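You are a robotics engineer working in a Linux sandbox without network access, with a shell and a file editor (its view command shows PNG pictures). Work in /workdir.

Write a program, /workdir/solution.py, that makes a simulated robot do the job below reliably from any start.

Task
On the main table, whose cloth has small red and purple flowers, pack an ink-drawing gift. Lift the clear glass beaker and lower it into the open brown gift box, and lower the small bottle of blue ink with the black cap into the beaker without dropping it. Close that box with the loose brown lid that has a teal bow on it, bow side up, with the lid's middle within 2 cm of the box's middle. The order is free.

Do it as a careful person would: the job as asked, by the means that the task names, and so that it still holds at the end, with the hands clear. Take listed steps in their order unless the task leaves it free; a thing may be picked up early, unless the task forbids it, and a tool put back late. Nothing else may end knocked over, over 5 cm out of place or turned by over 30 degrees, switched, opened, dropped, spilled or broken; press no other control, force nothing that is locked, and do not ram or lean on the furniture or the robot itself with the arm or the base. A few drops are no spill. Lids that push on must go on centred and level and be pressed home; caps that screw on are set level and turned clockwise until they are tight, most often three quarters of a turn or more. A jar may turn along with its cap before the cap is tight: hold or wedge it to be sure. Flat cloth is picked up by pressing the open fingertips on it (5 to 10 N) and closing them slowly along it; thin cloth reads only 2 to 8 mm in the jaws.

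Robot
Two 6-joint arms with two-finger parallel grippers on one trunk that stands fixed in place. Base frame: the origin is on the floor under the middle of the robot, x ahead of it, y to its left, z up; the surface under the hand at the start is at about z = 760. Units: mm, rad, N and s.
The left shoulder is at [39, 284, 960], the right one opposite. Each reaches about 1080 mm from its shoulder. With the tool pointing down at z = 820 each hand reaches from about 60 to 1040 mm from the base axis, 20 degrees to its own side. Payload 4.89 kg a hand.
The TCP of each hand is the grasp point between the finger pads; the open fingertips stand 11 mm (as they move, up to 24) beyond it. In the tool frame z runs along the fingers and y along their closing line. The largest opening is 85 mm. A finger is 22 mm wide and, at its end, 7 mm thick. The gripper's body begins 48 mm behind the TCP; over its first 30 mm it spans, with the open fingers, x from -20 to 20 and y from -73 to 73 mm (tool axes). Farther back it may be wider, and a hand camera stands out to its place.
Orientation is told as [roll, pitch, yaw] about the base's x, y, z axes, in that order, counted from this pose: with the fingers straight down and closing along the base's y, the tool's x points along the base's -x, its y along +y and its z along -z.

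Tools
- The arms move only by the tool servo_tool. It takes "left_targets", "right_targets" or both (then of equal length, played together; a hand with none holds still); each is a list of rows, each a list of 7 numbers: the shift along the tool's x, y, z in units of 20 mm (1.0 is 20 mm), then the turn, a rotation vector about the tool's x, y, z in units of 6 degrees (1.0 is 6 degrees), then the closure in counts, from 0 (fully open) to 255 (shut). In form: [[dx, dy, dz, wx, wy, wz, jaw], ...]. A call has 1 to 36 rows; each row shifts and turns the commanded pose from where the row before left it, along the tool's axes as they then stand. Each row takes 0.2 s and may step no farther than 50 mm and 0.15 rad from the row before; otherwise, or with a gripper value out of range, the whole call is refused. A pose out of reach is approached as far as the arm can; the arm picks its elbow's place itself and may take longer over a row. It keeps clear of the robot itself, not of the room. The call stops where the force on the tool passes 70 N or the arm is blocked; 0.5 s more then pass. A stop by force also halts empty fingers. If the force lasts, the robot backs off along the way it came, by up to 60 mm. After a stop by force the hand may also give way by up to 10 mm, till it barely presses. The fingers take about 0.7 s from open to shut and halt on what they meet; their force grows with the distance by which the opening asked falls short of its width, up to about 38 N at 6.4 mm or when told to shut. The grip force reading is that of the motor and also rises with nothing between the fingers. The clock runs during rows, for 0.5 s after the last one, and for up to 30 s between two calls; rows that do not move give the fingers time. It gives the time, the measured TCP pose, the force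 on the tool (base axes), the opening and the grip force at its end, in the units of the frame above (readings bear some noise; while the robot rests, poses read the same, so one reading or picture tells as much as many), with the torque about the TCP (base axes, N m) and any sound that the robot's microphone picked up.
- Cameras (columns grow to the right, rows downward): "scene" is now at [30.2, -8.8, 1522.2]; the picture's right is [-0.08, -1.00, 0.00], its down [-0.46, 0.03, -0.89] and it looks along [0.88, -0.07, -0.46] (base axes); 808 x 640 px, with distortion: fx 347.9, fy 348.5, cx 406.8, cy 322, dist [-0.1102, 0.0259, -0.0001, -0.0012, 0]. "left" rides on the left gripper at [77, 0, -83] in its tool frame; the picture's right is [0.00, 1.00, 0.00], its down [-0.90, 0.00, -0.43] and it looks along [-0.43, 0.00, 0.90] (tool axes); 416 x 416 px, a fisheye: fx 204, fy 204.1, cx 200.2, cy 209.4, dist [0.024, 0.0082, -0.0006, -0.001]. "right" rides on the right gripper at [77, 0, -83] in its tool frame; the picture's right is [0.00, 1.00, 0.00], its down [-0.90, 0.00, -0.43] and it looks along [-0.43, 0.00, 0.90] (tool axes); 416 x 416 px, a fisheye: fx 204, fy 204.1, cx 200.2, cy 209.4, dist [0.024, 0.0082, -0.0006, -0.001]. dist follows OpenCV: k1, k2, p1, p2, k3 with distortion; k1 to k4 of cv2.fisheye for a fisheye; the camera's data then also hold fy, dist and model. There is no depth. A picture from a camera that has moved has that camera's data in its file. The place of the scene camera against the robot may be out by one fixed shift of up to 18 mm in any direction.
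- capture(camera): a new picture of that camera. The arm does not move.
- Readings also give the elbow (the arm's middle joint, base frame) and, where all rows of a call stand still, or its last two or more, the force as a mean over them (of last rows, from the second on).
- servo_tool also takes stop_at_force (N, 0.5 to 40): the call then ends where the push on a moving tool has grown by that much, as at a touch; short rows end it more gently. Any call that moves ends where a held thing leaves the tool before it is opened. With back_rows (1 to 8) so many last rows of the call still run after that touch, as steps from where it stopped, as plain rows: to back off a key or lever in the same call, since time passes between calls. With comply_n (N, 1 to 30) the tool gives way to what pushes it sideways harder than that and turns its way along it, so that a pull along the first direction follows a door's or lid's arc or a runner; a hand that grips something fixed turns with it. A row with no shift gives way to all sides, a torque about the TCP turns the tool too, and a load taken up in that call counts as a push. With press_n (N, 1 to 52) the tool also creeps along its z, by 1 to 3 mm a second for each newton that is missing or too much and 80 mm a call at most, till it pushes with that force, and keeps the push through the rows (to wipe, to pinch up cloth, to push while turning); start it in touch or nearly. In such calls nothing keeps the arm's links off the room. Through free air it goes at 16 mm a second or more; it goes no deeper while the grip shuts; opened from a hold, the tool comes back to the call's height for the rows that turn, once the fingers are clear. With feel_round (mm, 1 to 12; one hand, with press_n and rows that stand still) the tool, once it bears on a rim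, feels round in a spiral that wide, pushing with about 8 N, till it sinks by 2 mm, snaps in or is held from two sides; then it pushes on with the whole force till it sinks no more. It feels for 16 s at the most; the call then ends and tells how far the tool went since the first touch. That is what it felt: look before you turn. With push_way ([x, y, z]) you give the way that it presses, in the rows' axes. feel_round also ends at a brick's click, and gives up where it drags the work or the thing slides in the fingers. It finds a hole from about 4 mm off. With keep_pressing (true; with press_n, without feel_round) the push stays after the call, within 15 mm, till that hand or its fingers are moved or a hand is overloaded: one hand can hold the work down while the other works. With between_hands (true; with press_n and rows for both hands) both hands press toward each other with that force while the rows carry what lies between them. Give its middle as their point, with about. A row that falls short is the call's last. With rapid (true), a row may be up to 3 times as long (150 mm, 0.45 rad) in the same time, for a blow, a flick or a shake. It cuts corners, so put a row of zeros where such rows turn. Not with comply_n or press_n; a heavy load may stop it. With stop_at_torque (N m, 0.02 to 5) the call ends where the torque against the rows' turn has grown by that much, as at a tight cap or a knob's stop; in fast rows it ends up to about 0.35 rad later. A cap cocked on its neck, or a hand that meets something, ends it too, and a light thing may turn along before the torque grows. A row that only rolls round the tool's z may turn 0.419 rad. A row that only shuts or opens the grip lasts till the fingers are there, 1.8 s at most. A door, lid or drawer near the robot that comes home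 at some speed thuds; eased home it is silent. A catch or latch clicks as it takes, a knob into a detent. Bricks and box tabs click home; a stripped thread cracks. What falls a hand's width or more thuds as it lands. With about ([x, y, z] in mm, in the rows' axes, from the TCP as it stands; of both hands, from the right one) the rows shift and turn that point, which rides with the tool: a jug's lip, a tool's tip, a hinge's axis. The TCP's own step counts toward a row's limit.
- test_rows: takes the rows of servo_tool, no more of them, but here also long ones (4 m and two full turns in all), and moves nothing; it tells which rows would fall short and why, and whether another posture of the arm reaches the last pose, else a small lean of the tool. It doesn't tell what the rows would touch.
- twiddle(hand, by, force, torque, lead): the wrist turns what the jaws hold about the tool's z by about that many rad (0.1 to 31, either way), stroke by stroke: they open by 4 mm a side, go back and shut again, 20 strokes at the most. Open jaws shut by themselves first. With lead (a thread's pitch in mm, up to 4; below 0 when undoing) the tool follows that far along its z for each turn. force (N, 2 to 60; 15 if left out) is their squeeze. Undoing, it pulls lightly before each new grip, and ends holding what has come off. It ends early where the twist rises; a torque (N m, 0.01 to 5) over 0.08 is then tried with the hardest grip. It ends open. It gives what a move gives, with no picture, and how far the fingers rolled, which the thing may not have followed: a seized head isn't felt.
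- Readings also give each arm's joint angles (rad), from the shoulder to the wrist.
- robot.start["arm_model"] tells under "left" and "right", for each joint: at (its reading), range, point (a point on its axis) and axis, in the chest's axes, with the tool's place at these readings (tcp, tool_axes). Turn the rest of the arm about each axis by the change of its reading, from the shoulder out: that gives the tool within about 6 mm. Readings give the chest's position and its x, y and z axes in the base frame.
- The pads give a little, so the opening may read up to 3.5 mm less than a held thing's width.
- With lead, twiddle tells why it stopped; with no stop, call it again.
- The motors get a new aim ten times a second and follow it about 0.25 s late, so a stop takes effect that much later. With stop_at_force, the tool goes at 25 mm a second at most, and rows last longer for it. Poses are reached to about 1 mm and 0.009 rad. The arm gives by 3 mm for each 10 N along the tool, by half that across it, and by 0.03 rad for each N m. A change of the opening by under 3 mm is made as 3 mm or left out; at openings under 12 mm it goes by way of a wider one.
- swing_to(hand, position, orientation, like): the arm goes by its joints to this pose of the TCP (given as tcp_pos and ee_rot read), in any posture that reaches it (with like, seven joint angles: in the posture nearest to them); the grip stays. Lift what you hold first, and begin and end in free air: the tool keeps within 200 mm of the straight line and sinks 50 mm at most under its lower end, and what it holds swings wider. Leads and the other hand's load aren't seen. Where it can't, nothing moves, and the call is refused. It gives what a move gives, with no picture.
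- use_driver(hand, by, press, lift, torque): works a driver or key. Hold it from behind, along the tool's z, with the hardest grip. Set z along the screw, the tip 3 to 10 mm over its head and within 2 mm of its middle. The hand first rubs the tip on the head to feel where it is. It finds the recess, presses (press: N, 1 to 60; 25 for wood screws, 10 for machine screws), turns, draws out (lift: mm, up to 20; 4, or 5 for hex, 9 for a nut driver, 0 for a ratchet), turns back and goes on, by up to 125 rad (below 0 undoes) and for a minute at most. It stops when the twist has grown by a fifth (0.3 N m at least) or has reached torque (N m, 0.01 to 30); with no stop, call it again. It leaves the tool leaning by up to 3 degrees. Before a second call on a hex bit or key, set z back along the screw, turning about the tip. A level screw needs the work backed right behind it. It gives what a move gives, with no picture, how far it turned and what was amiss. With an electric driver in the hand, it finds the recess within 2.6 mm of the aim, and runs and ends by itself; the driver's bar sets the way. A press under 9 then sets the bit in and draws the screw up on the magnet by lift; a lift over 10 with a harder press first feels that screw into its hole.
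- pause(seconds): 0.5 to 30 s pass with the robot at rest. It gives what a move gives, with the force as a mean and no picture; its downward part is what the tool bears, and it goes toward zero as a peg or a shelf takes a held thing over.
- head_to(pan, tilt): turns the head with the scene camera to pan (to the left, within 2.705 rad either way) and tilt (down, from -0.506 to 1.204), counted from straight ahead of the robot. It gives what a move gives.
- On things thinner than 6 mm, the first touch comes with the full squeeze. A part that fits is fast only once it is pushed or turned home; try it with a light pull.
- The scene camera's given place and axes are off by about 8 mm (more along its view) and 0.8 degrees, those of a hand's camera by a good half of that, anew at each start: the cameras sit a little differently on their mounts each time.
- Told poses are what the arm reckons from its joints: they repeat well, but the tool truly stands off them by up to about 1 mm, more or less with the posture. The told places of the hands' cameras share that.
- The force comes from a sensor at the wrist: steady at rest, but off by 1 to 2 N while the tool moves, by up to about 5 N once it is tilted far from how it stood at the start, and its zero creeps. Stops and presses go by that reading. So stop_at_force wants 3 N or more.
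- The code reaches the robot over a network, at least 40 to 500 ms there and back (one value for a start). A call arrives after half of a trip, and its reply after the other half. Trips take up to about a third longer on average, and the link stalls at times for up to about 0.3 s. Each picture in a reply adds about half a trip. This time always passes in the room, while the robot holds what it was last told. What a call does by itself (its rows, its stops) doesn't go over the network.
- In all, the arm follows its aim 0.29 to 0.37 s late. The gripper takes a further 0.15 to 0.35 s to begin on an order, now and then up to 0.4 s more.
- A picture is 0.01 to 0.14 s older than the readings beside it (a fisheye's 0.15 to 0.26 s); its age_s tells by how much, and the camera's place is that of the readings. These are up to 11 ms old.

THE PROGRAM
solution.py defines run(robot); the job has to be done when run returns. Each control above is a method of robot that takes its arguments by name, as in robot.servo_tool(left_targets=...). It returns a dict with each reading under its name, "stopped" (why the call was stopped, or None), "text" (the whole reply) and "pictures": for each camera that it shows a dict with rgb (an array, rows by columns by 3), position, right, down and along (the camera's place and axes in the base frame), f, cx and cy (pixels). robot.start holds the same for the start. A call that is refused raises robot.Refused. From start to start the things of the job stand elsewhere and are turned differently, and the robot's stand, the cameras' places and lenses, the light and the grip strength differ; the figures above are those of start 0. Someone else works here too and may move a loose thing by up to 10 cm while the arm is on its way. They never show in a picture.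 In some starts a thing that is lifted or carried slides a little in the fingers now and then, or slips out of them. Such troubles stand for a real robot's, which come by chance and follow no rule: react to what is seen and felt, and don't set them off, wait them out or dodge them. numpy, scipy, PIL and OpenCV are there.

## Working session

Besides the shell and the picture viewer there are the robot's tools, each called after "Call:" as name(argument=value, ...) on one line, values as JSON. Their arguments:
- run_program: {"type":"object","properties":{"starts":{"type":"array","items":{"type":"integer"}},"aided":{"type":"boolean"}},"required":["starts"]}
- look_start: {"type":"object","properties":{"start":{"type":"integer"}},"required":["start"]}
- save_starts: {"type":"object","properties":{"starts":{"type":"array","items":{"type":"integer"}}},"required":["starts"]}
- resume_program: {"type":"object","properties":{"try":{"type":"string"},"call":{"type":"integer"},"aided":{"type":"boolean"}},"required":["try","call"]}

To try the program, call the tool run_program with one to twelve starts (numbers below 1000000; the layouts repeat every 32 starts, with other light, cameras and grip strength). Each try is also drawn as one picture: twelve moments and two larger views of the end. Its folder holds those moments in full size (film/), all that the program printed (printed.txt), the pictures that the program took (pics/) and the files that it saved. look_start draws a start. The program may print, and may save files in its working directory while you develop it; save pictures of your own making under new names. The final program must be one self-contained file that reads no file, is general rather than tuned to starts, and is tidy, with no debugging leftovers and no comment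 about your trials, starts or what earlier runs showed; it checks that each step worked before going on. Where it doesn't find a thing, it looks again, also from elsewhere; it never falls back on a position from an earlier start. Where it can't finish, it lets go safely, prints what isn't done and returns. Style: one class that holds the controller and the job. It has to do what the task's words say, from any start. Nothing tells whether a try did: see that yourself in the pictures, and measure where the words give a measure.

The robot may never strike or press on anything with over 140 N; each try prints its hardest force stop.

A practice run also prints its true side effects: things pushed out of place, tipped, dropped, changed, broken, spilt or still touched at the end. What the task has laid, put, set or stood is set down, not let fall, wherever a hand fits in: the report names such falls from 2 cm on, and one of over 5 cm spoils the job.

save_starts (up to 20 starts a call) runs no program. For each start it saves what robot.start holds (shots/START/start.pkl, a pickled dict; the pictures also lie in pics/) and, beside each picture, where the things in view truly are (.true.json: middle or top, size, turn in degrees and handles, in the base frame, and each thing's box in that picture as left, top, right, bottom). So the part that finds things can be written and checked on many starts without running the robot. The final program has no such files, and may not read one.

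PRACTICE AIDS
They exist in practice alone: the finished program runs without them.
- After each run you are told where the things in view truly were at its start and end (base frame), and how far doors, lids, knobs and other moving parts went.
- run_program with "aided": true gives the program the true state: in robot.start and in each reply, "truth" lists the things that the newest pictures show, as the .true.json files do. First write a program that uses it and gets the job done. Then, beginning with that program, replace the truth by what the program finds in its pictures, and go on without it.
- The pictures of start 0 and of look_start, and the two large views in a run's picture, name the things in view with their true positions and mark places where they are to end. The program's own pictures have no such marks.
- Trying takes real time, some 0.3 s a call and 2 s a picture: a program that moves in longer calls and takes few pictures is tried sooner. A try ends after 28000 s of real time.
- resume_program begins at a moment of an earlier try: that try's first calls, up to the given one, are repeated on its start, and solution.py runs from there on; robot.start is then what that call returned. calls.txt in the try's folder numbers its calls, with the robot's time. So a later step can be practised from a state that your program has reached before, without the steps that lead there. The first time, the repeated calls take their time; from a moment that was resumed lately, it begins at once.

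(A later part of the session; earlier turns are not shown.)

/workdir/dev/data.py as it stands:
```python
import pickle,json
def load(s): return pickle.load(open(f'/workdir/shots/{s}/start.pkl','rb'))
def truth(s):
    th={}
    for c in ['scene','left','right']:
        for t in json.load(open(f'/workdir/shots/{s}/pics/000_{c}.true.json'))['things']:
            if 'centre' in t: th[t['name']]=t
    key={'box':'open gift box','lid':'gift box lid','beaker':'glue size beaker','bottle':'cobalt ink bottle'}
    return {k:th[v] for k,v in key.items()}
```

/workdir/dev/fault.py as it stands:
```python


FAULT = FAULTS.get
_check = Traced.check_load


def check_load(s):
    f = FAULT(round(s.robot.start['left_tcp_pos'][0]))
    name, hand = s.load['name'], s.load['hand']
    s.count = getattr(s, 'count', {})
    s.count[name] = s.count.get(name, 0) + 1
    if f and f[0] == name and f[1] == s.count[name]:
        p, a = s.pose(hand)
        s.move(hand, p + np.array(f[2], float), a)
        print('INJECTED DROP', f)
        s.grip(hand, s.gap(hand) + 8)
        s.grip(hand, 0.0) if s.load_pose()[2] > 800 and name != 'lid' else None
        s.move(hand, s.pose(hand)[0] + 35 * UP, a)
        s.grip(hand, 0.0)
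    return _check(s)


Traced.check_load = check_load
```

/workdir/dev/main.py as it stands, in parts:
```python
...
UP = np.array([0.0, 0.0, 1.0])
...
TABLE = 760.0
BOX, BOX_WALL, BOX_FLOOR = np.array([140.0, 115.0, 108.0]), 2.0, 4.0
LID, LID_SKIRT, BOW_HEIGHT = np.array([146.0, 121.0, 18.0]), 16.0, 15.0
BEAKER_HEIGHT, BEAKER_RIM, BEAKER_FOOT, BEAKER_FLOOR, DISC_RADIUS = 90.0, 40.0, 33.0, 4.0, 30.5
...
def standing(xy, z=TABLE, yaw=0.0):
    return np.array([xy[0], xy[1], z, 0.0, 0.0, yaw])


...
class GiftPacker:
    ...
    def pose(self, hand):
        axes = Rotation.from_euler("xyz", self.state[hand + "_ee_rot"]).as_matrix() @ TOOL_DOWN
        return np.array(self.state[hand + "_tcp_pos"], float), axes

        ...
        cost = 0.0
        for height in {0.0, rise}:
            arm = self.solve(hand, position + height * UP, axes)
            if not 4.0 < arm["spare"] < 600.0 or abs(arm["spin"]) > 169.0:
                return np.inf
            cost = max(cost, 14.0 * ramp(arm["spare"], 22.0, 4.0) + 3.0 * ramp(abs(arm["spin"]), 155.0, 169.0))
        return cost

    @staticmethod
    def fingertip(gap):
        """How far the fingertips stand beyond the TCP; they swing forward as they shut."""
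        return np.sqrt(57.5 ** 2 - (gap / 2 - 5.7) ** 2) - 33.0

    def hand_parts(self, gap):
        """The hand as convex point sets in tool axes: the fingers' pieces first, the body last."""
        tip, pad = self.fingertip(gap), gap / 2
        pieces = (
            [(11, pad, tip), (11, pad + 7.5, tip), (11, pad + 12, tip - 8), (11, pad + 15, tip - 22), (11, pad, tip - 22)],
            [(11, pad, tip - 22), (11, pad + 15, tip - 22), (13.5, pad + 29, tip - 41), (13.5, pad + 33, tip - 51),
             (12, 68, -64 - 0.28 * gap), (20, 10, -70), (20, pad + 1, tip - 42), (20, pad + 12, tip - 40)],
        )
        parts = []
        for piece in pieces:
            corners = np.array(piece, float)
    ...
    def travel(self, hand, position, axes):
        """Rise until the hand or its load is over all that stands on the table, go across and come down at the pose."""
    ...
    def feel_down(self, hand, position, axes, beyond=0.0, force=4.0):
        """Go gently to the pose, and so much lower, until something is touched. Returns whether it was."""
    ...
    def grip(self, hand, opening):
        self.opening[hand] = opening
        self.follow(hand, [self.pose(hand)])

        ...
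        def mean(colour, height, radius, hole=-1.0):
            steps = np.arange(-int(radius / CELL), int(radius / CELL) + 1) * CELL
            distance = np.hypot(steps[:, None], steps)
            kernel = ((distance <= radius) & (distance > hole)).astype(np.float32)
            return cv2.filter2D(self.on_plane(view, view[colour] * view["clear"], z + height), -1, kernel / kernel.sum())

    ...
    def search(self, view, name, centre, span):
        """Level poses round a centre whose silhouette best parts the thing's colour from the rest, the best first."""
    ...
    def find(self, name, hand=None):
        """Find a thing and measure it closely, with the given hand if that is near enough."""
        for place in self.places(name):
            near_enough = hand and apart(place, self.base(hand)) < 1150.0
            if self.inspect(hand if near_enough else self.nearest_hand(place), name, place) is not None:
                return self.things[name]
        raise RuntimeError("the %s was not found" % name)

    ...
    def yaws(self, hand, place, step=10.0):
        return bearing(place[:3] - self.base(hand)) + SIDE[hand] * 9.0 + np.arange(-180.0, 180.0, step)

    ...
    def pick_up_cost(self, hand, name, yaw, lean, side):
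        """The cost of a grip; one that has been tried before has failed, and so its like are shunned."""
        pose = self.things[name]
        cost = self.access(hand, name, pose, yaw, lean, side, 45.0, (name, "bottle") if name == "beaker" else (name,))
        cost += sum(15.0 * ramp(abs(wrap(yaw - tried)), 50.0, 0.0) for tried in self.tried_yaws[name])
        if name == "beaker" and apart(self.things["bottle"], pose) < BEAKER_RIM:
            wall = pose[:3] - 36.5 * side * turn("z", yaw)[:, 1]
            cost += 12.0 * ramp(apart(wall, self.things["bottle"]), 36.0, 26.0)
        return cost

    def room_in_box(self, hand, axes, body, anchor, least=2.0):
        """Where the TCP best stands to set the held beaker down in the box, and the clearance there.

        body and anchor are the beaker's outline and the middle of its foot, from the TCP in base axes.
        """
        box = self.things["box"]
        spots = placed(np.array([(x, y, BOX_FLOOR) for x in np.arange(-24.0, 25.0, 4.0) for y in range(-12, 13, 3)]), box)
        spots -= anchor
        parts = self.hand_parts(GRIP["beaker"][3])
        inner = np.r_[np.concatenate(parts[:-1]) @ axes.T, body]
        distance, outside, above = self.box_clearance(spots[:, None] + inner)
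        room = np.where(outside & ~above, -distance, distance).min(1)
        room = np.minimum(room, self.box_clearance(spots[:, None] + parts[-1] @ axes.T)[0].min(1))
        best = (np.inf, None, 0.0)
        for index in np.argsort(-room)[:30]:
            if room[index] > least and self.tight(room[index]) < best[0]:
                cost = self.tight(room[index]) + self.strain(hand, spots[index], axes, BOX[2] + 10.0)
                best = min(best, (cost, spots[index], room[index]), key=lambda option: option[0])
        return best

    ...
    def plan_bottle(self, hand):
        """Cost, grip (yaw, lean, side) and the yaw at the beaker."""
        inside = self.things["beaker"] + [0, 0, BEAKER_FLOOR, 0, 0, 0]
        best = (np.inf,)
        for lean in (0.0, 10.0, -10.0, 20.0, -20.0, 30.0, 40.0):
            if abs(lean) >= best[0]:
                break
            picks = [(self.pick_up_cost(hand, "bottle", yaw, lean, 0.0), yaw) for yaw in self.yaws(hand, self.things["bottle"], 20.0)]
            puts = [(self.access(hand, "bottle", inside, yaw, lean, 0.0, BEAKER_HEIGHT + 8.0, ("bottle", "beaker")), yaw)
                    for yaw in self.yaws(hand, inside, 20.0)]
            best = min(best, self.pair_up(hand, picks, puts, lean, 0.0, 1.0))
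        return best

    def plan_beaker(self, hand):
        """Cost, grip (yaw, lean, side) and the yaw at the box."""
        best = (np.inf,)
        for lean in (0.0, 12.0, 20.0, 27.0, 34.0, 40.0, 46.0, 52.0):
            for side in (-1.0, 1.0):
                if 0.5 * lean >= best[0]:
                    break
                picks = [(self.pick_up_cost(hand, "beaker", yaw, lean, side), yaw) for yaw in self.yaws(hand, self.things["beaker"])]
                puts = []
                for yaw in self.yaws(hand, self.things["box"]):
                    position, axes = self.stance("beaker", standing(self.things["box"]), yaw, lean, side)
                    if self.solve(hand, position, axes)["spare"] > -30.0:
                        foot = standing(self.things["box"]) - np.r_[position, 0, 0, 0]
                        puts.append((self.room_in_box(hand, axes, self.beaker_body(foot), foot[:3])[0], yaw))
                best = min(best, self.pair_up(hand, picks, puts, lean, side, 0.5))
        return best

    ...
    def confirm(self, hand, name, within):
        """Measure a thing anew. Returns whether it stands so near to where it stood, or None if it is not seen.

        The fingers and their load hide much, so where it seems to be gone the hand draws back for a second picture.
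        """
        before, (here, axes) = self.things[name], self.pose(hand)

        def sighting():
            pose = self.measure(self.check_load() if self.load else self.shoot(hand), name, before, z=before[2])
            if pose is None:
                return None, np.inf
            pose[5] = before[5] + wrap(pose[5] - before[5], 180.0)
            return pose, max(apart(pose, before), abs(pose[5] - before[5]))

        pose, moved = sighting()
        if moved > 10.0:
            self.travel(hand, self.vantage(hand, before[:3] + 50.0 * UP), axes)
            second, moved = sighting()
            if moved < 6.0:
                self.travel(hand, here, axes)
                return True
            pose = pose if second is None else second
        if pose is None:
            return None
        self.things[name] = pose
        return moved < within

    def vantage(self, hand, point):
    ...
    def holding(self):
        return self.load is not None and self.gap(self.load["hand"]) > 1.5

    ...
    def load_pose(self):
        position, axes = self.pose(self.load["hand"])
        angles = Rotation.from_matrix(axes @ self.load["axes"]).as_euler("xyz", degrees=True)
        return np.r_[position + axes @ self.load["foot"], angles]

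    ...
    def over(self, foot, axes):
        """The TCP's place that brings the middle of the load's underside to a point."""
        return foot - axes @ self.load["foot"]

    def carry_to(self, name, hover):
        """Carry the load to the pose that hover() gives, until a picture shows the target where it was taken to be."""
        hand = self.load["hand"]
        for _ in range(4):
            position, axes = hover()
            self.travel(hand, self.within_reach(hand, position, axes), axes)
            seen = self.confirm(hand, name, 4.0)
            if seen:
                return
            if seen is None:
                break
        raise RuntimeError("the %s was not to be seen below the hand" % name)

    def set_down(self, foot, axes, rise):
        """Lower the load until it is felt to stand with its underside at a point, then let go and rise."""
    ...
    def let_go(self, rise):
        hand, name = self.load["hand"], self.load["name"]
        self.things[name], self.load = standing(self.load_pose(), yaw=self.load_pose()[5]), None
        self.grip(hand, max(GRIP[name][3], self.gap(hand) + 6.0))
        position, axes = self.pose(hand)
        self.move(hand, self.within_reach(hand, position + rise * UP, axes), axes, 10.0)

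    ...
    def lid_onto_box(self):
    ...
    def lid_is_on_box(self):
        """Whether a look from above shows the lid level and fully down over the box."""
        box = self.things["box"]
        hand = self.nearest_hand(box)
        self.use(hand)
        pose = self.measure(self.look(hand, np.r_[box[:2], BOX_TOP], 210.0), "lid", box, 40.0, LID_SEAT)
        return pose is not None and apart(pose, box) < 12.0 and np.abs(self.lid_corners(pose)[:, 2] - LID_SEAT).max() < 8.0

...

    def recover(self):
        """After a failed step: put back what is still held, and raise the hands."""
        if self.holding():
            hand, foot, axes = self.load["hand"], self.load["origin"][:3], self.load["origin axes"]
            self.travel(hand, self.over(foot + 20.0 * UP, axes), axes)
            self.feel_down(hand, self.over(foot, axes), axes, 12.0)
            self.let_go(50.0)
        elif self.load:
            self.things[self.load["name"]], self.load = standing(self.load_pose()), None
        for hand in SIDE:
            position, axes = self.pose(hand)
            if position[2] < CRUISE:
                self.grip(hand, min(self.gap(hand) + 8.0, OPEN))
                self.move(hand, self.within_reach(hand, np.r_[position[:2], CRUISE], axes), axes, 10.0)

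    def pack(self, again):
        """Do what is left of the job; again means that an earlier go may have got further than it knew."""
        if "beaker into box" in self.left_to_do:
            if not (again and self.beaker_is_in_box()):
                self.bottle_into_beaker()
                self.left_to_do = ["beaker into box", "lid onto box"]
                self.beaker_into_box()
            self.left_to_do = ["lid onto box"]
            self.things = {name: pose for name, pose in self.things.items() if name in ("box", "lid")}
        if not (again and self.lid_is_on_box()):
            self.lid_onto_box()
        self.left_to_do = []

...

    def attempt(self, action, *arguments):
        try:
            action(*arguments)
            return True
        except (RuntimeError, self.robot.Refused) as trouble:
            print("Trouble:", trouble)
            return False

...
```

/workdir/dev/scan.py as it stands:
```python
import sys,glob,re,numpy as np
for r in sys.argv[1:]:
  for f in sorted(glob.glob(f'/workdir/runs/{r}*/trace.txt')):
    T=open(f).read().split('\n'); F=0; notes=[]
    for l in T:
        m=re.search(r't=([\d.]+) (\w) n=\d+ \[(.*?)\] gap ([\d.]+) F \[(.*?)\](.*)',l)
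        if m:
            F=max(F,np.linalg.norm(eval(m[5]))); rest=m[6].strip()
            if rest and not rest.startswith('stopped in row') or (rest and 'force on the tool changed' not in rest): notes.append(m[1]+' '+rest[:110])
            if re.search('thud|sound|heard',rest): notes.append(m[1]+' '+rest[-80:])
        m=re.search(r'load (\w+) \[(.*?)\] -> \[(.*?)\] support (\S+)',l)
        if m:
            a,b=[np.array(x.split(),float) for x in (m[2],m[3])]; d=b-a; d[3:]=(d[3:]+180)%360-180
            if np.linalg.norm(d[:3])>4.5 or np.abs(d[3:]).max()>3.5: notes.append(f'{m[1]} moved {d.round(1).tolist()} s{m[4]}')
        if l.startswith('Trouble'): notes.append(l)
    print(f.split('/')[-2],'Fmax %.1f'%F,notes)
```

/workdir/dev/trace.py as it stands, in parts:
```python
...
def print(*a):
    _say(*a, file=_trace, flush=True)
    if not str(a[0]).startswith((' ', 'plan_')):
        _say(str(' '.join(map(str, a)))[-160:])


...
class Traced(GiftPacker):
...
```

View /workdir/runs/017_start3032/film.png

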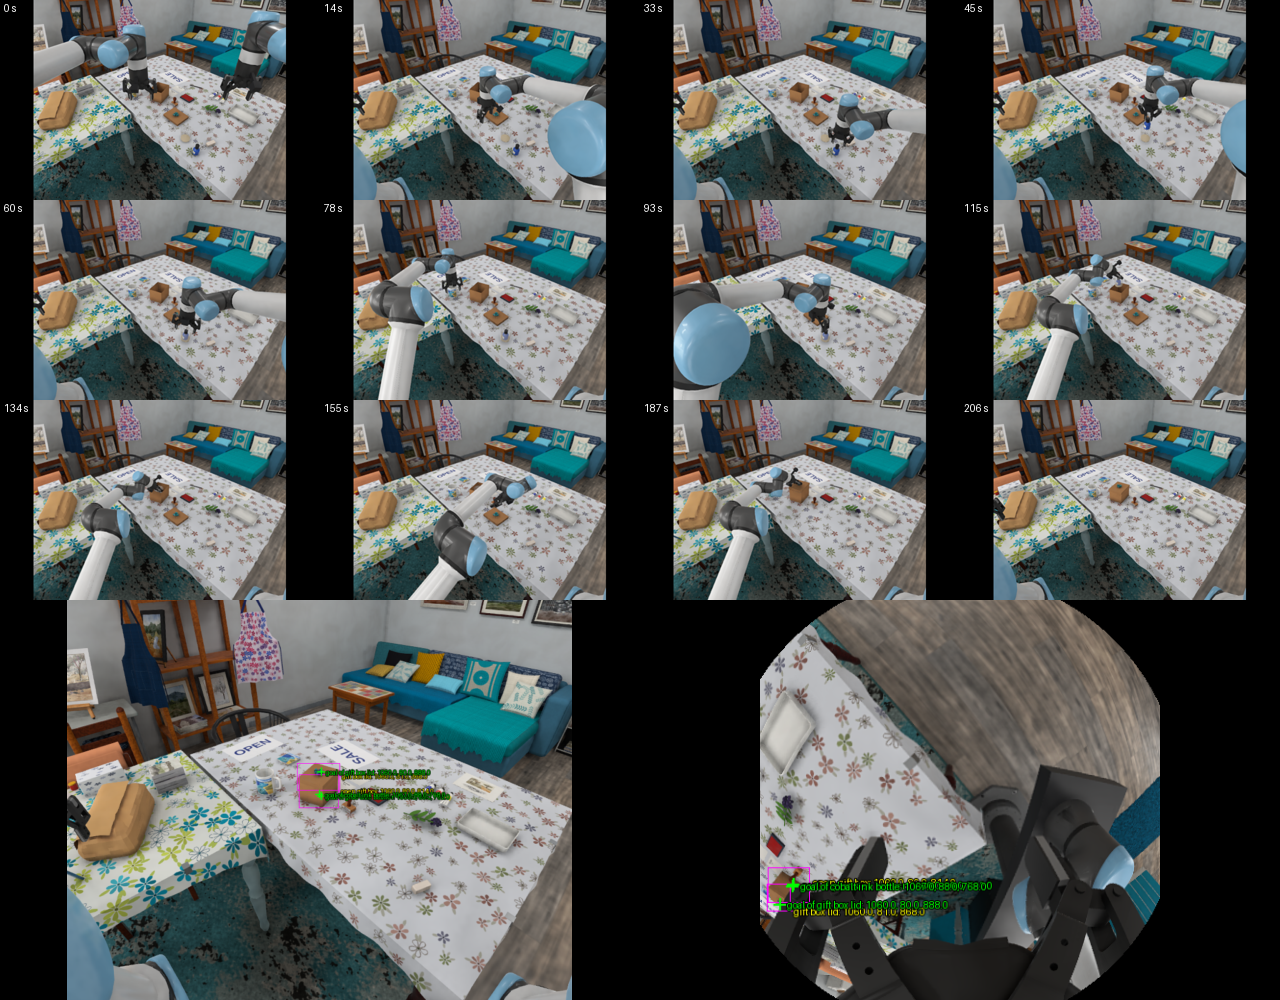

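Call:
run_program(starts=[3033,3034,3035,3036,3037,3038,3039,3040,3043,3045,3046,3051])

```text
start 3033: the program ran to its end; ended at 183 s after 77 calls; force stops 0; side effects: none; picture: runs/018_start3033/film.png
truly, at the start (base frame, mm): glue size beaker middle [646.0, 62.0, 805.0], turned 164.0 degrees; cobalt ink bottle middle [626.0, -249.0, 799.0], turned 43.0 degrees; size beaker top [646.0, 62.0, 764.0], turned 164.0 degrees; gift box lid middle [1046.0, 132.0, 776.0], turned -135.0 degrees; open gift box middle [885.0, 263.0, 814.0], turned 131.0 degrees; block eraser middle [545.0, -233.0, 771.0], turned -65.0 degrees
truly, at the end (base frame, mm): gift box lid middle [886.0, 261.0, 868.0], turned 131.0 degrees; open gift box middle [885.0, 262.0, 814.0], turned 131.0 degrees
The gift is packed.

start 3034: the program ran to its end; ended at 217 s after 101 calls; force stops 0; side effects: none; picture: runs/018_start3034/film.png
truly, at the start (base frame, mm): glue size beaker middle [900.0, -149.0, 805.0], turned -61.0 degrees; cobalt ink bottle middle [655.0, -116.0, 799.0], turned 102.0 degrees; size beaker top [900.0, -149.0, 764.0], turned -61.0 degrees; gift box lid middle [841.0, 20.0, 776.0], turned -135.0 degrees; open gift box middle [1050.0, 115.0, 814.0], turned 131.0 degrees; block eraser middle [580.0, -269.0, 771.0], turned -65.0 degrees
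truly, at the end (base frame, mm): gift box lid middle [1048.0, 115.0, 868.0], turned 132.0 degrees; open gift box middle [1049.0, 114.0, 814.0], turned 132.0 degrees
The gift is packed.

start 3035: the program ran to its end; ended at 148 s after 73 calls; force stops 0; side effects: none; picture: runs/018_start3035/film.png
truly, at the start (base frame, mm): glue size beaker middle [770.0, -170.0, 805.0], turned 125.0 degrees; cobalt ink bottle middle [713.0, -351.0, 799.0], turned 77.0 degrees; size beaker top [770.0, -170.0, 764.0], turned 125.0 degrees; gift box lid middle [697.0, 45.0, 776.0], turned -135.0 degrees; open gift box middle [915.0, 132.0, 814.0], turned 76.0 degrees; block eraser middle [580.0, -198.0, 771.0], turned -65.0 degrees
truly, at the end (base frame, mm): gift box lid middle [916.0, 132.0, 868.0], turned -103.0 degrees; open gift box middle [915.0, 132.0, 814.0], turned 76.0 degrees
The gift is packed.

start 3036: the program ran to its end; ended at 147 s after 67 calls; force stops 0; side effects: none; picture: runs/018_start3036/film.png
truly, at the start (base frame, mm): glue size beaker middle [589.0, 411.0, 805.0], turned 8.0 degrees; open gift box top [620.0, 915.0, 762.0], turned 83.0 degrees; cobalt ink bottle middle [576.0, 76.0, 799.0], turned -106.0 degrees; size beaker top [589.0, 411.0, 764.0], turned 8.0 degrees; gift box lid middle [530.0, 584.0, 776.0], turned -90.0 degrees; open gift box middle [620.0, 915.0, 814.0], turned 83.0 degrees; sold stamp middle [620.0, 600.0, 796.0], turned -90.0 degrees; block eraser middle [500.0, 170.0, 771.0], turned -20.0 degrees
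truly, at the end (base frame, mm): gift box lid middle [619.0, 914.0, 868.0], turned -97.0 degrees; sold stamp middle [620.0, 600.0, 796.0], turned -90.0 degrees
The gift is packed.

start 3037: the program ran to its end; ended at 152 s after 74 calls; force stops 0; side effects: none; picture: runs/018_start3037/film.png
truly, at the start (base frame, mm): glue size beaker middle [750.0, -245.0, 805.0], turned -27.0 degrees; cobalt ink bottle middle [849.0, -180.0, 799.0], turned -139.0 degrees; size beaker top [750.0, -245.0, 764.0], turned -27.0 degrees; gift box lid middle [688.0, 49.0, 776.0], turned -135.0 degrees; open gift box middle [789.0, 205.0, 814.0], turned -120.0 degrees; block eraser middle [545.0, -233.0, 771.0], turned -65.0 degrees
truly, at the end (base frame, mm): gift box lid middle [790.0, 205.0, 868.0], turned -119.0 degrees; open gift box middle [789.0, 205.0, 814.0], turned -120.0 degrees
The gift is packed.

start 3038: the program ran to its end; ended at 168 s after 73 calls; force stops 0; side effects: none; picture: runs/018_start3038/film.png
truly, at the start (base frame, mm): glue size beaker middle [656.0, -309.0, 805.0], turned -168.0 degrees; cobalt ink bottle middle [529.0, -58.0, 799.0], turned 27.0 degrees; size beaker top [656.0, -309.0, 764.0], turned -168.0 degrees; gift box lid middle [795.0, -88.0, 776.0], turned -135.0 degrees; open gift box middle [976.0, 198.0, 814.0], turned -135.0 degrees; block eraser middle [545.0, -233.0, 771.0], turned -65.0 degrees
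truly, at the end (base frame, mm): gift box lid middle [976.0, 196.0, 868.0], turned -134.0 degrees; open gift box middle [976.0, 197.0, 814.0], turned -134.0 degrees
The gift is packed.

start 3039: the program ran to its end; ended at 160 s after 76 calls; force stops 0; side effects: none; picture: runs/018_start3039/film.png
truly, at the start (base frame, mm): glue size beaker middle [639.0, -199.0, 805.0], turned -40.0 degrees; cobalt ink bottle middle [614.0, -105.0, 799.0], turned 48.0 degrees; size beaker top [639.0, -199.0, 764.0], turned -40.0 degrees; gift box lid middle [718.0, 42.0, 776.0], turned -135.0 degrees; open gift box middle [890.0, 163.0, 814.0], turned -9.0 degrees; block eraser middle [509.0, -269.0, 771.0], turned -65.0 degrees
truly, at the end (base frame, mm): gift box lid middle [881.0, 226.0, 868.0], turned 167.0 degrees; open gift box middle [881.0, 226.0, 814.0], turned -12.0 degrees
The gift is packed.

start 3040: the program ran to its end; ended at 155 s after 74 calls; force stops 0; side effects: none; picture: runs/018_start3040/film.png
truly, at the start (base frame, mm): glue size beaker middle [769.0, -158.0, 805.0], turned -131.0 degrees; cobalt ink bottle middle [726.0, -35.0, 799.0], turned -109.0 degrees; size beaker top [769.0, -158.0, 764.0], turned -131.0 degrees; gift box lid middle [767.0, 185.0, 776.0], turned -135.0 degrees; open gift box middle [976.0, 198.0, 814.0], turned -135.0 degrees; block eraser middle [544.0, -233.0, 771.0], turned -65.0 degrees
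truly, at the end (base frame, mm): gift box lid middle [977.0, 198.0, 868.0], turned -135.0 degrees; open gift box middle [976.0, 198.0, 814.0], turned -135.0 degrees
The gift is packed.

start 3043: the program ran to its end; ended at 149 s after 74 calls; force stops 0; side effects: none; picture: runs/018_start3043/film.png
truly, at the start (base frame, mm): glue size beaker middle [784.0, -134.0, 805.0], turned -59.0 degrees; cobalt ink bottle middle [566.0, -132.0, 799.0], turned -109.0 degrees; size beaker top [784.0, -134.0, 764.0], turned -59.0 degrees; gift box lid middle [696.0, 137.0, 776.0], turned -135.0 degrees; open gift box middle [934.0, 212.0, 814.0], turned 134.0 degrees; block eraser middle [509.0, -198.0, 771.0], turned -65.0 degrees; silk flower sprig middle [834.0, -269.0, 780.0], turned -125.0 degrees
truly, at the end (base frame, mm): open gift box top [935.0, 210.0, 762.0], turned 136.0 degrees; gift box lid middle [935.0, 210.0, 868.0], turned -42.0 degrees; open gift box middle [935.0, 210.0, 814.0], turned 136.0 degrees
The gift is packed.

start 3045: the program ran to its end; ended at 179 s after 80 calls; force stops 0; side effects: none; picture: runs/018_start3045/film.png
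truly, at the start (base frame, mm): glue size beaker middle [692.0, -258.0, 805.0], turned -48.0 degrees; cobalt ink bottle middle [506.0, -177.0, 799.0], turned 14.0 degrees; size beaker top [692.0, -258.0, 764.0], turned -48.0 degrees; gift box lid middle [827.0, 30.0, 776.0], turned -135.0 degrees; open gift box middle [1044.0, 80.0, 814.0], turned -130.0 degrees; block eraser middle [580.0, -269.0, 771.0], turned -65.0 degrees
truly, at the end (base frame, mm): open gift box top [1044.0, 80.0, 762.0], turned -130.0 degrees; gift box lid middle [1043.0, 81.0, 868.0], turned -130.0 degrees; open gift box middle [1044.0, 80.0, 814.0], turned -130.0 degrees
The gift is packed.

start 3046: the program ran to its end; ended at 149 s after 73 calls; force stops 0; side effects: none; picture: runs/018_start3046/film.png
truly, at the start (base frame, mm): glue size beaker middle [673.0, -141.0, 805.0], turned 111.0 degrees; cobalt ink bottle middle [598.0, -283.0, 799.0], turned 59.0 degrees; size beaker top [673.0, -141.0, 764.0], turned 111.0 degrees; gift box lid middle [658.0, 49.0, 776.0], turned -135.0 degrees; open gift box middle [940.0, 163.0, 814.0], turned -135.0 degrees; block eraser middle [509.0, -269.0, 771.0], turned -65.0 degrees
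truly, at the end (base frame, mm): gift box lid middle [942.0, 161.0, 868.0], turned -134.0 degrees; open gift box middle [941.0, 162.0, 814.0], turned -134.0 degrees
The gift is packed.

start 3051: the program ran to its end; ended at 147 s after 74 calls; force stops 0; side effects: none; picture: runs/018_start3051/film.png
truly, at the start (base frame, mm): glue size beaker middle [563.0, -8.0, 805.0], turned -94.0 degrees; cobalt ink bottle middle [890.0, -109.0, 799.0], turned 102.0 degrees; size beaker top [563.0, -8.0, 764.0], turned -94.0 degrees; gift box lid middle [851.0, 62.0, 776.0], turned -135.0 degrees; open gift box middle [1068.0, 126.0, 814.0], turned 48.0 degrees; block eraser middle [580.0, -198.0, 771.0], turned -65.0 degrees
truly, at the end (base frame, mm): gift box lid middle [1067.0, 126.0, 868.0], turned -132.0 degrees; open gift box middle [1068.0, 126.0, 814.0], turned 48.0 degrees
The gift is packed.
```

```bash
cd /workdir && python3 dev/scan.py 018
```

```text
018_start3033 Fmax 2.4 []
018_start3034 Fmax 3.8 []
018_start3035 Fmax 2.3 []
018_start3036 Fmax 3.4 []
018_start3037 Fmax 2.0 []
018_start3038 Fmax 2.6 []
018_start3039 Fmax 3.3 []
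018_start3040 Fmax 3.6 []
018_start3043 Fmax 2.6 []
018_start3045 Fmax 2.0 ['lid moved [2.0, -1.2, 0.5, -4.0, 0.2, -0.1] s0.96']
018_start3046 Fmax 2.7 []
018_start3051 Fmax 5.3 []
```

```bash
cd /workdir && grep -v "^  pic" runs/018_start3034/trace.txt | cut -c1-135 | sed -n 33,110p; echo =====; grep "measure box\|load beaker\|plan_beaker" runs/018_start3039/trace.txt | cut -c1-140
```

```text
    t=81.8 l n=18 [752.5, 237.4, 976.6] gap 85.2 F [0.3, 0.2, 0.5] 
  mount left [-0.33  5.95 -1.83  0.07 -0.21 -0.42]
    t=85.7 l n=9 [938.8, 148.9, 970.4] gap 85.2 F [-0.4, 1.4, 0.4] 
  measure box [1048.   114.3  130.5] sup [0.0, 0.39, 0.78, 0.45] 
    t=88.6 l n=5 [991.7, 138.7, 960.9] gap 85.2 F [-0.9, 1.5, 0.4] 
  measure box [1048.6  114.4  130.6] sup [0.71, 0.7, 0.71, 0.39] 
    t=92.8 l n=11 [840.0, -95.4, 917.3] gap 85.2 F [0.3, 1.0, 0.6] 
  measure beaker [ 899.6 -150.8    0. ] sup [0.98] 
  measure bottle [ 899.6 -151.4    0. ] sup [0.99] 
plan_beaker ('left',) [np.float64(69.5), array([-175.2,   40. ,    1. ]), np.float64(-178.2)] 1.0s
    t=102.7 l n=36 [771.3, -41.6, 929.6] gap 18.4 F [-0.9, 1.5, -1.5] 
    t=106.4 l n=14 [891.5, -114.9, 891.9] gap 18.4 F [-0.7, 2.3, -0.8] 
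  measure beaker [ 898.4 -149.7    0. ] sup [0.91] 
    t=108.4 l n=2 [888.9, -113.2, 882.1] gap 18.4 F [-1.5, 2.0, -0.7] 
    t=110.7 l n=7 [888.6, -114.0, 853.7] gap 18.4 F [-1.4, 1.6, -0.8] 
    t=112.3 l n=1 [888.7, -113.9, 854.1] gap 6.8 F [-1.0, 2.2, 0.4] 
    t=114.2 l n=5 [888.7, -114.0, 879.3] gap 6.8 F [-1.4, 2.0, -2.9] 
  load beaker [ 900.1 -150.7  785.7   -0.5   -1.1   -0. ] -> [ 900.1 -150.7  785.7   -0.5   -1.1   -0. ] support 0.48 3 
    t=120.3 l n=22 [1047.3, 129.0, 975.7] gap 6.8 F [-1.0, 2.6, -2.6] 
  load beaker [1055.4   92.7  881.6    0.    -0.3   -3.4] -> [1055.4   92.7  881.6    0.    -0.3   -3.4] support 0.00 3 
  measure box [1047.6  115.2  130.4] sup [0.86] 
    t=122.3 l n=2 [1045.1, 130.6, 970.1] gap 6.8 F [-0.6, 1.9, -2.8] 
    t=129.1 l n=33 [1044.7, 130.2, 858.2] gap 6.8 F [0.1, 1.4, 0.2] stopped in row 29 (left hand): the force on the tool changed by as 
    t=130.4 l n=1 [1044.7, 130.2, 858.2] gap 14.8 F [-0.4, 1.7, -0.5] 
    t=132.9 l n=8 [1044.2, 129.8, 920.5] gap 14.8 F [-0.9, 1.3, -0.8] 
    t=135.5 l n=8 [987.7, 119.8, 960.7] gap 85.2 F [-0.5, 1.8, -0.8] 
  measure box [1048.6  114.4  130.6] sup [0.79, 0.79, 0.79, 0.45] 
  measure rim [1053.2   94.     0. ] sup [0.0, 1.0] 
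    t=139.5 l n=11 [732.8, 27.6, 931.8] gap 85.2 F [-0.2, 0.5, 0.4] 
  measure lid [839.5  19.3  44.7] sup [0.0, 0.51, 0.97] 
plan_lid ('left',) [np.float64(19.7), array([240.9,  40. ,   0. ]), np.float64(146.8)] 0.1s
    t=144.7 l n=16 [835.5, 12.4, 836.5] gap 66.4 F [-1.6, 2.1, -1.6] 
  measure lid [839.   18.7  44.7] sup [0.99] 
    t=146.6 l n=2 [835.2, 11.1, 827.6] gap 66.4 F [-1.9, 2.2, -1.9] 
    t=148.7 l n=6 [834.7, 11.9, 804.9] gap 66.4 F [-1.7, 1.3, -1.6] 
    t=150.5 l n=1 [834.5, 11.6, 805.3] gap 34.8 F [-1.6, 1.5, -2.1] 
    t=152.4 l n=5 [834.5, 11.4, 829.4] gap 34.8 F [-1.6, 1.2, -2.5] 
  load lid [839.4  18.9 784.2   0.1  -0.7  44.6] -> [839.   20.6 782.1   0.5  -0.1  45.2] support 1.01 1 
    t=161.2 l n=36 [890.6, 159.4, 964.2] gap 34.8 F [-0.1, 0.0, 2.6] 
    t=164.6 l n=12 [901.0, 210.4, 975.0] gap 34.8 F [-0.6, 2.1, 0.3] 
  load lid [909.4 205.1 927.7   0.1   0.2 -49.5] -> [908.9 203.2 927.6   0.6  -0.4 -49.3] support 1.00 1 
  measure box [1045.6  116.3  131.3] sup [1.07] 
    t=168.2 l n=10 [1038.7, 123.3, 923.1] gap 34.8 F [-0.2, 1.5, 1.4] 
  load lid [1046.1  116.   875.7   -0.1   -0.1  -49. ] -> [1046.3  116.   875.7   -0.8    0.2  -49.1] support 1.01 1 
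    t=170.2 l n=2 [1037.3, 122.8, 919.6] gap 34.8 F [-0.7, 2.3, 0.3] 
    t=171.9 l n=10 [1037.0, 122.7, 912.8] gap 34.8 F [-0.3, 1.6, 1.7] stopped in row 4 (left hand): the force on the tool changed by as
  load lid [1045.4  116.1  865.5    0.5    0.1  -48.6] -> [1044.9  115.9  865.5   -0.1    0.4  -48.5] support 1.01 1 
    t=174.0 l n=3 [1036.8, 122.5, 925.0] gap 34.8 F [-0.5, 1.6, 0.5] 
  load lid [1044.6  115.8  877.7   -0.1    0.5  -48.5] -> [1044.9  116.2  878.    -0.     0.6  -48.4] support 1.01 1 
    t=175.9 l n=2 [1036.5, 124.7, 923.3] gap 34.8 F [-0.4, 1.2, 0.6] 
  load lid [1044.7  117.9  876.4   -0.3    0.1  -48.9] -> [1044.6  118.   876.5   -0.3    0.1  -48.9] support 1.01 1 
    t=177.9 l n=2 [1036.4, 124.1, 918.4] gap 34.8 F [-0.9, 2.1, 0.9] 
    t=179.8 l n=10 [1035.7, 123.7, 909.3] gap 34.4 F [-0.7, 1.1, 0.7] stopped in row 5 (left hand): the force on the tool changed by as
  load lid [1044.2  116.9  862.6   -0.1   -0.3  -48.8] -> [1045.2  115.6  862.8    0.5   -3.3  -48. ] support 1.00 1 
    t=182.1 l n=4 [1035.7, 123.5, 929.2] gap 34.4 F [-0.9, 2.1, 0.0] 
  load lid [1045.3  115.4  882.7    0.6   -3.4  -48. ] -> [1045.4  115.6  882.7    0.4   -3.1  -48. ] support 1.02 1 
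    t=184.1 l n=2 [1037.9, 122.6, 922.4] gap 34.4 F [-0.2, 1.5, 0.4] 
  load lid [1045.3  116.3  875.2   -0.2    0.2  -48.6] -> [1045.5  116.3  875.3   -0.    -0.1  -48.4] support 1.02 1 
    t=186.0 l n=2 [1038.1, 122.6, 919.8] gap 34.4 F [-0.2, 1.3, 0.3] 
    t=187.9 l n=10 [1038.0, 122.6, 909.5] gap 34.4 F [-0.6, 1.2, 0.1] stopped in row 5 (left hand): the force on the tool changed by as
  load lid [1045.7  116.2  862.4   -0.    -0.3  -48.7] -> [1046.3  115.3  862.6    0.5   -2.8  -48.1] support 1.00 1 
    t=190.2 l n=4 [1037.9, 122.5, 929.8] gap 34.4 F [-0.4, 1.1, 0.3] 
  load lid [1046.2  115.1  882.9    0.4   -2.8  -48.2] -> [1046.2  115.6  882.7    0.3   -2.5  -48.2] support 1.00 1 
    t=194.2 l n=12 [904.7, 214.6, 975.0] gap 34.4 F [0.0, 1.7, 0.7] 
  load lid [911.4 209.1 927.5  -0.    0.  -48.4] -> [911.7 208.4 926.7   0.6  -0.8 -48.4] support 1.00 1 
  measure box [1045.2  115.   131.5] sup [1.0] 
    t=197.8 l n=10 [1039.9, 120.3, 924.0] gap 34.4 F [-0.1, 1.5, 0.1] 
  load lid [1045.9  114.3  875.5   -0.1    0.1  -48.6] -> [1046.   114.3  875.7   -0.6    0.6  -48.6] support 1.00 1 
    t=199.8 l n=2 [1039.4, 120.0, 919.9] gap 34.4 F [-0.2, 1.0, 0.3] 
    t=202.9 l n=10 [1039.8, 120.0, 897.1] gap 34.4 F [-0.4, 0.9, 2.6] stopped in row 10 (left hand): the force on the tool changed by a
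  load lid [1046.8  113.9  849.     0.1   -0.2  -48.3] -> [1046.5  114.2  849.1    0.     0.2  -48. ] support 1.00 1 
    t=205.2 l n=1 [1039.8, 120.0, 897.1] gap 56.0 F [-0.4, 1.5, 1.4] 
    t=207.6 l n=7 [1039.9, 119.9, 946.7] gap 56.0 F [-0.5, 1.6, 0.4] 
    t=209.5 l n=5 [989.2, 140.4, 970.9] gap 84.8 F [-0.1, 0.9, -0.1] 
  measure lid [1046.5  114.2  848.9   -0.    -0.2  132. ] sup [1.0] 
    t=216.5 l n=27 [389.7, 568.3, 1120.9] gap 84.8 F [-0.1, 1.1, 0.6] 
The gift is packed.
  END t=216.5
=====
  measure box [881.7 227.2 167.6] sup [0.0, 0.27, 0.98] 
  measure box [881.1 226.9 167.4] sup [0.99] 
plan_beaker ('left',) [np.float64(10.1), array([92.1,  0. , -1. ]), np.float64(105.8)] 1.9s
  load beaker [ 637.8 -197.5  784.    -0.     1.3    0.5] -> [ 636.7 -197.6  784.7   -0.     1.3    0.5] support 0.85 1 
  load beaker [895.4 227.5 881.2  -0.5   0.6  14.2] -> [895.9 227.4 881.5  -0.5   0.6  14.2] support 0.58 3 
  measure box [881.9 228.1 167.6] sup [0.93] 
  measure box [881.  226.9 167.4] sup [1.0] 
  measure box [881.9 227.6 167.5] sup [1.0] 
```

```bash
cd /workdir && cat > dev/t25.py <<'E'
import glob,re,numpy as np
np.set_printoptions(suppress=True,precision=1)
A,H=[],[]
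for f in sorted(glob.glob('/workdir/runs/01[5-9]*/trace.txt')):
    T=open(f).read()
    if 'plan_lid' not in T or 'Not done' in T: continue
    pre,post=T.split('plan_lid',1)
    num=lambda s:np.array(s.split(),float)
    above=num(re.findall(r'measure box \[(.*?)\]',pre)[-1])
    hov=[num(x) for x in re.findall(r'measure box \[(.*?)\]',post)]
    seat=num(re.findall(r'load lid \[.*?\] -> \[(.*?)\]',post)[-1])
    n=post.count('stopped in row'); lean=float(re.search(r'array\(\[(.*?)\]',post)[1].split(',')[1])
    a,h=above[:2]-seat[:2],hov[0][:2]-seat[:2]
    out=np.r_[seat[0]-60,seat[1]-420]; out/=np.linalg.norm(out); R=np.array([out,[-out[1],out[0]]])
    A.append(R@a);H.append(R@h)
    if n>1 or np.linalg.norm(a-h)>2: print(f.split('/')[-2],'tries',n,'lean',lean,'above',R@a,'hover',R@h,'z',seat[2])
A,H=np.array(A),np.array(H); print(len(A),'above-hover mean',(A-H).mean(0),'sd',(A-H).std(0))
E
python3 dev/t25.py
```

```text
015_start2078 tries 1 lean 20.0 above [-2.  -0.1] hover [-0.  -0.4] z 851.9
016_start2072 tries 2 lean 52.0 above [-1.6  0.5] hover [-1.1  1.5] z 849.8
016_start2073 tries 2 lean 34.0 above [-0.  -0.4] hover [ 1.8 -2. ] z 851.9
018_start3034 tries 4 lean 40.0 above [1.9 0.8] hover [-1.5  1.7] z 849.1
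018_start3045 tries 2 lean 46.0 above [ 1.  -0.2] hover [-1.4  0.7] z 850.0
45 above-hover mean [-0.4  0. ] sd [1.  0.7]
```

```bash
cd /workdir/dev && cp main.py main_v18.py && python3 - <<'E'
s=open('main.py').read()
def rep(a,b):
    global s
    assert s.count(a)==1,a
    s=s.replace(a,b)
rep('''        self.things[name] = pose
        return moved < within
''','''        self.things[name] = (pose + before) / 2 if moved < within else pose
        return moved < within
''')
rep('''            if seen is None:
                break
        raise RuntimeError("the %s was not to be seen below the hand" % name)
''','''            if seen is None:
                break
        del self.things[name]
        raise RuntimeError("the %s was not to be seen below the hand" % name)
''')
rep('''        if not (again and self.lid_is_on_box()):
            self.lid_onto_box()
''','''        if "box" not in self.things:
            self.find("box")
        if not (again and self.lid_is_on_box()):
            self.lid_onto_box()
''')
rep('''        """After a failed step: put back what is still held, and raise the hands."""
        if self.holding():
            hand, foot, axes = self.load["hand"], self.load["origin"][:3], self.load["origin axes"]
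            self.travel(hand, self.over(foot + 20.0 * UP, axes), axes)
            self.feel_down(hand, self.over(foot, axes), axes, 12.0)
            self.let_go(50.0)
        elif self.load:
            self.things[self.load["name"]], self.load = standing(self.load_pose()), None
''','''        """After a failed step: put back what is still held, and raise the hands."""
        if self.holding():
            self.put_back()
        elif self.load:
            self.things[self.load["name"]], self.load = standing(self.load_pose()), None
''')
rep('''    def recover(self):
''','''    def put_back(self):
        """Set the load down where it was taken from or, if the hand cannot get there, on what lies below it."""
        hand, foot, axes = self.load["hand"], self.load["origin"][:3], self.load["origin axes"]
        if not self.attempt(self.travel, hand, self.over(foot + 20.0 * UP, axes), axes):
            foot, axes = np.r_[self.load_pose()[:2], TABLE], self.pose(hand)[1]
        if not self.feel_down(hand, self.over(foot, axes), axes, 20.0):
            raise RuntimeError("nothing was felt under the " + self.load["name"])
        self.let_go(50.0)

    def recover(self):
''')
rep('''    def attempt(self, action, *arguments):
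        try:
            action(*arguments)
            return True
        except (RuntimeError, self.robot.Refused) as trouble:
''','''    @staticmethod
    def attempt(action, *arguments):
        """Whether an action went through. Whatever stops it is told, so that the job can go on or end safely."""
        try:
            action(*arguments)
            return True
        except Exception as trouble:
''')
open('main.py','w').write(s)
E
awk 'length>125{print FILENAME": "FNR": "length}' main.py; python3 -m pyflakes main.py 2>/dev/null; cat faults.py 2>/dev/null | head -60; cat ../buildf.sh
```

```text
main.py: 787: 134
main.py: 800: 133
#!/bin/sh
# buildf.sh "{start: (name, nth check, shift)}"
cd /workdir/dev; python3 -c "
import data
print('FAULTS =', {round(data.load(s)['left_tcp_pos'][0]): f for s, f in $1.items()})" > faults.txt; cat faults.txt
cd ..; cat dev/main.py dev/trace.py dev/faults.txt dev/fault.py > solution.py; python3 -m py_compile solution.py; date
```

```bash
cd /workdir/dev && python3 - <<'E'
s=open('main.py').read()
def rep(a,b):
    global s
    assert s.count(a)==1,a
    s=s.replace(a,b)
old=s[s.index("            picks = [(self.pick_up_cost(hand, \"bottle\", yaw, lean, 0.0), yaw) for"):]
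old=old[:old.index("\n")+1]
rep(old,'''            picks = [(self.pick_up_cost(hand, "bottle", yaw, lean, 0.0), yaw)
                     for yaw in self.yaws(hand, self.things["bottle"], 20.0)]
''')
old=s[s.index("                picks = [(self.pick_up_cost(hand, \"beaker\", yaw, lean, side), yaw) for"):]
old=old[:old.index("\n")+1]
rep(old,'''                picks = [(self.pick_up_cost(hand, "beaker", yaw, lean, side), yaw)
                         for yaw in self.yaws(hand, self.things["beaker"])]
''')
open('main.py','w').write(s)
E
cat > fault2.py <<'E'


_confirm, _blind = Traced.confirm, {'bottle', 'beaker', 'lid'}


def _faulty(s, hand, name, within):
    if s.load and s.load['name'] in _blind:
        _blind.discard(s.load['name'])
        return None
    return _confirm(s, hand, name, within)


Traced.confirm = _faulty
LIMIT = 900
E
cd .. && cat dev/main.py dev/trace.py dev/fault2.py > solution.py && python3 -m py_compile solution.py
```

```text
(no output)
```

Call:
run_program(starts=[3034,3023,3029])

```text
start 3034: the program ran to its end; ended at 448 s after 174 calls; force stops 0; side effects: none; picture: runs/019_start3034/film.png
truly, at the start (base frame, mm): glue size beaker middle [900.0, -149.0, 805.0], turned -61.0 degrees; cobalt ink bottle middle [655.0, -116.0, 799.0], turned 102.0 degrees; size beaker top [900.0, -149.0, 764.0], turned -61.0 degrees; gift box lid middle [841.0, 20.0, 776.0], turned -135.0 degrees; open gift box middle [1050.0, 115.0, 814.0], turned 131.0 degrees; block eraser middle [580.0, -269.0, 771.0], turned -65.0 degrees
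truly, at the end (base frame, mm): gift box lid middle [1048.0, 116.0, 868.0], turned -49.0 degrees; open gift box middle [1050.0, 116.0, 814.0], turned 131.0 degrees
Trouble: the beaker was not to be seen below the hand
Trouble: the box was not to be seen below the hand
Trouble: the box was not to be seen below the hand
The gift is packed.

start 3023: the program ran to its end; ended at 399 s after 191 calls; force stops 0; side effects: none; picture: runs/019_start3023/film.png
truly, at the start (base frame, mm): glue size beaker middle [631.0, 303.0, 805.0], turned 51.0 degrees; open gift box top [500.0, 780.0, 762.0], turned -90.0 degrees; cobalt ink bottle middle [580.0, 146.0, 799.0], turned 74.0 degrees; size beaker top [631.0, 303.0, 764.0], turned 51.0 degrees; gift box lid middle [419.0, 610.0, 776.0], turned -90.0 degrees; open gift box middle [500.0, 780.0, 814.0], turned -90.0 degrees; block eraser middle [500.0, 170.0, 771.0], turned -20.0 degrees
truly, at the end (base frame, mm): gift box lid middle [500.0, 779.0, 868.0], turned -90.0 degrees; sold stamp middle [620.0, 600.0, 796.0], turned -90.0 degrees
Trouble: the beaker was not to be seen below the hand
Trouble: the box was not to be seen below the hand
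Trouble: the box was not to be seen below the hand
The gift is packed.

start 3029: the program ran to its end; ended at 377 s after 163 calls; force stops 0; side effects: none; picture: runs/019_start3029/film.png
truly, at the start (base frame, mm): glue size beaker middle [569.0, -134.0, 805.0], turned 69.0 degrees; cobalt ink bottle middle [466.0, -211.0, 799.0], turned 162.0 degrees; size beaker top [569.0, -134.0, 764.0], turned 69.0 degrees; gift box lid middle [673.0, 52.0, 776.0], turned -135.0 degrees; open gift box middle [896.0, 115.0, 814.0], turned -55.0 degrees; block eraser middle [509.0, -269.0, 771.0], turned -65.0 degrees
truly, at the end (base frame, mm): gift box lid middle [897.0, 116.0, 868.0], turned -55.0 degrees; open gift box middle [896.0, 115.0, 814.0], turned -55.0 degrees
Trouble: the beaker was not to be seen below the hand
Trouble: the box was not to be seen below the hand
Trouble: the box was not to be seen below the hand
The gift is packed.
```

```bash
cd /workdir/dev && python3 - <<'E'
import re
s=open('main.py').read()
def rep(a,b):
    global s
    assert s.count(a)==1,a
    s=s.replace(a,b)
rep('''        """Where the TCP best stands to set the held beaker down in the box, and the clearance there.

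        body and anchor are the beaker's outline and the middle of its foot, from the TCP in base axes.
''','''        """Cost and place of the TCP's best spot, with the least room given, to set the held beaker down in the box.

        body and anchor are the beaker's outline and the middle of its foot, from the TCP in base axes.
''')
rep("best = (np.inf, None, 0.0)","best = (np.inf, None)")
rep("(cost, spots[index], room[index])","(cost, spots[index])")
rep('LID, LID_SKIRT, BOW_HEIGHT = np.array([146.0, 121.0, 18.0]), 16.0, 15.0','LID, LID_SKIRT = np.array([146.0, 121.0, 18.0]), 16.0') if s.count('BOW_HEIGHT')==1 else None
rep('''        """The cost of a grip; one that has been tried before has failed, and so its like are shunned."""''','''        """The cost of a grip. A thing is gripped again only after a failure, so its earlier grips are shunned."""''')
open('main.py','w').write(s)
names=set(re.findall(r'\b[A-Z][A-Z_]{2,}\b',s))|set(re.findall(r'def (\w+)',s))
print('used once:',[n for n in names if len(re.findall(r'\b%s\b'%n,s))==1])
print([ (i+1,l.strip()) for i,l in enumerate(s.split('\n')) if re.search(r'open\(|pickle|truth|debug|TODO|start \d|trial',l)])
print('comments:'); print('\n'.join(l.strip() for l in s.split('\n') if l.strip().startswith('#') and '-----' not in l))
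E
cd .. && cp dev/main.py solution.py && python3 -m py_compile solution.py && wc -l solution.py && md5sum solution.py
```

```text
used once: ['MORPH_OPEN', 'INTER_LINEAR', '__init__']
[]
comments:
# The arm and the hand.
# The table and the things on it.
# Per thing: opening on the way down, least and greatest opening when held, opening to let go.
# The part of the table plane that is searched, as a grid.
# Per thing: the convex part whose outline is fitted, its colour, and the colour whose step marks its edge.
# Per thing that is carried: the convex part that hides what lies behind it.
# From above, the beaker's rim runs across its floor, and the bottle in it is the plainer mark.
1138 solution.py
e8ecfc330d421ab0efab2d5d06153e17  solution.py
```

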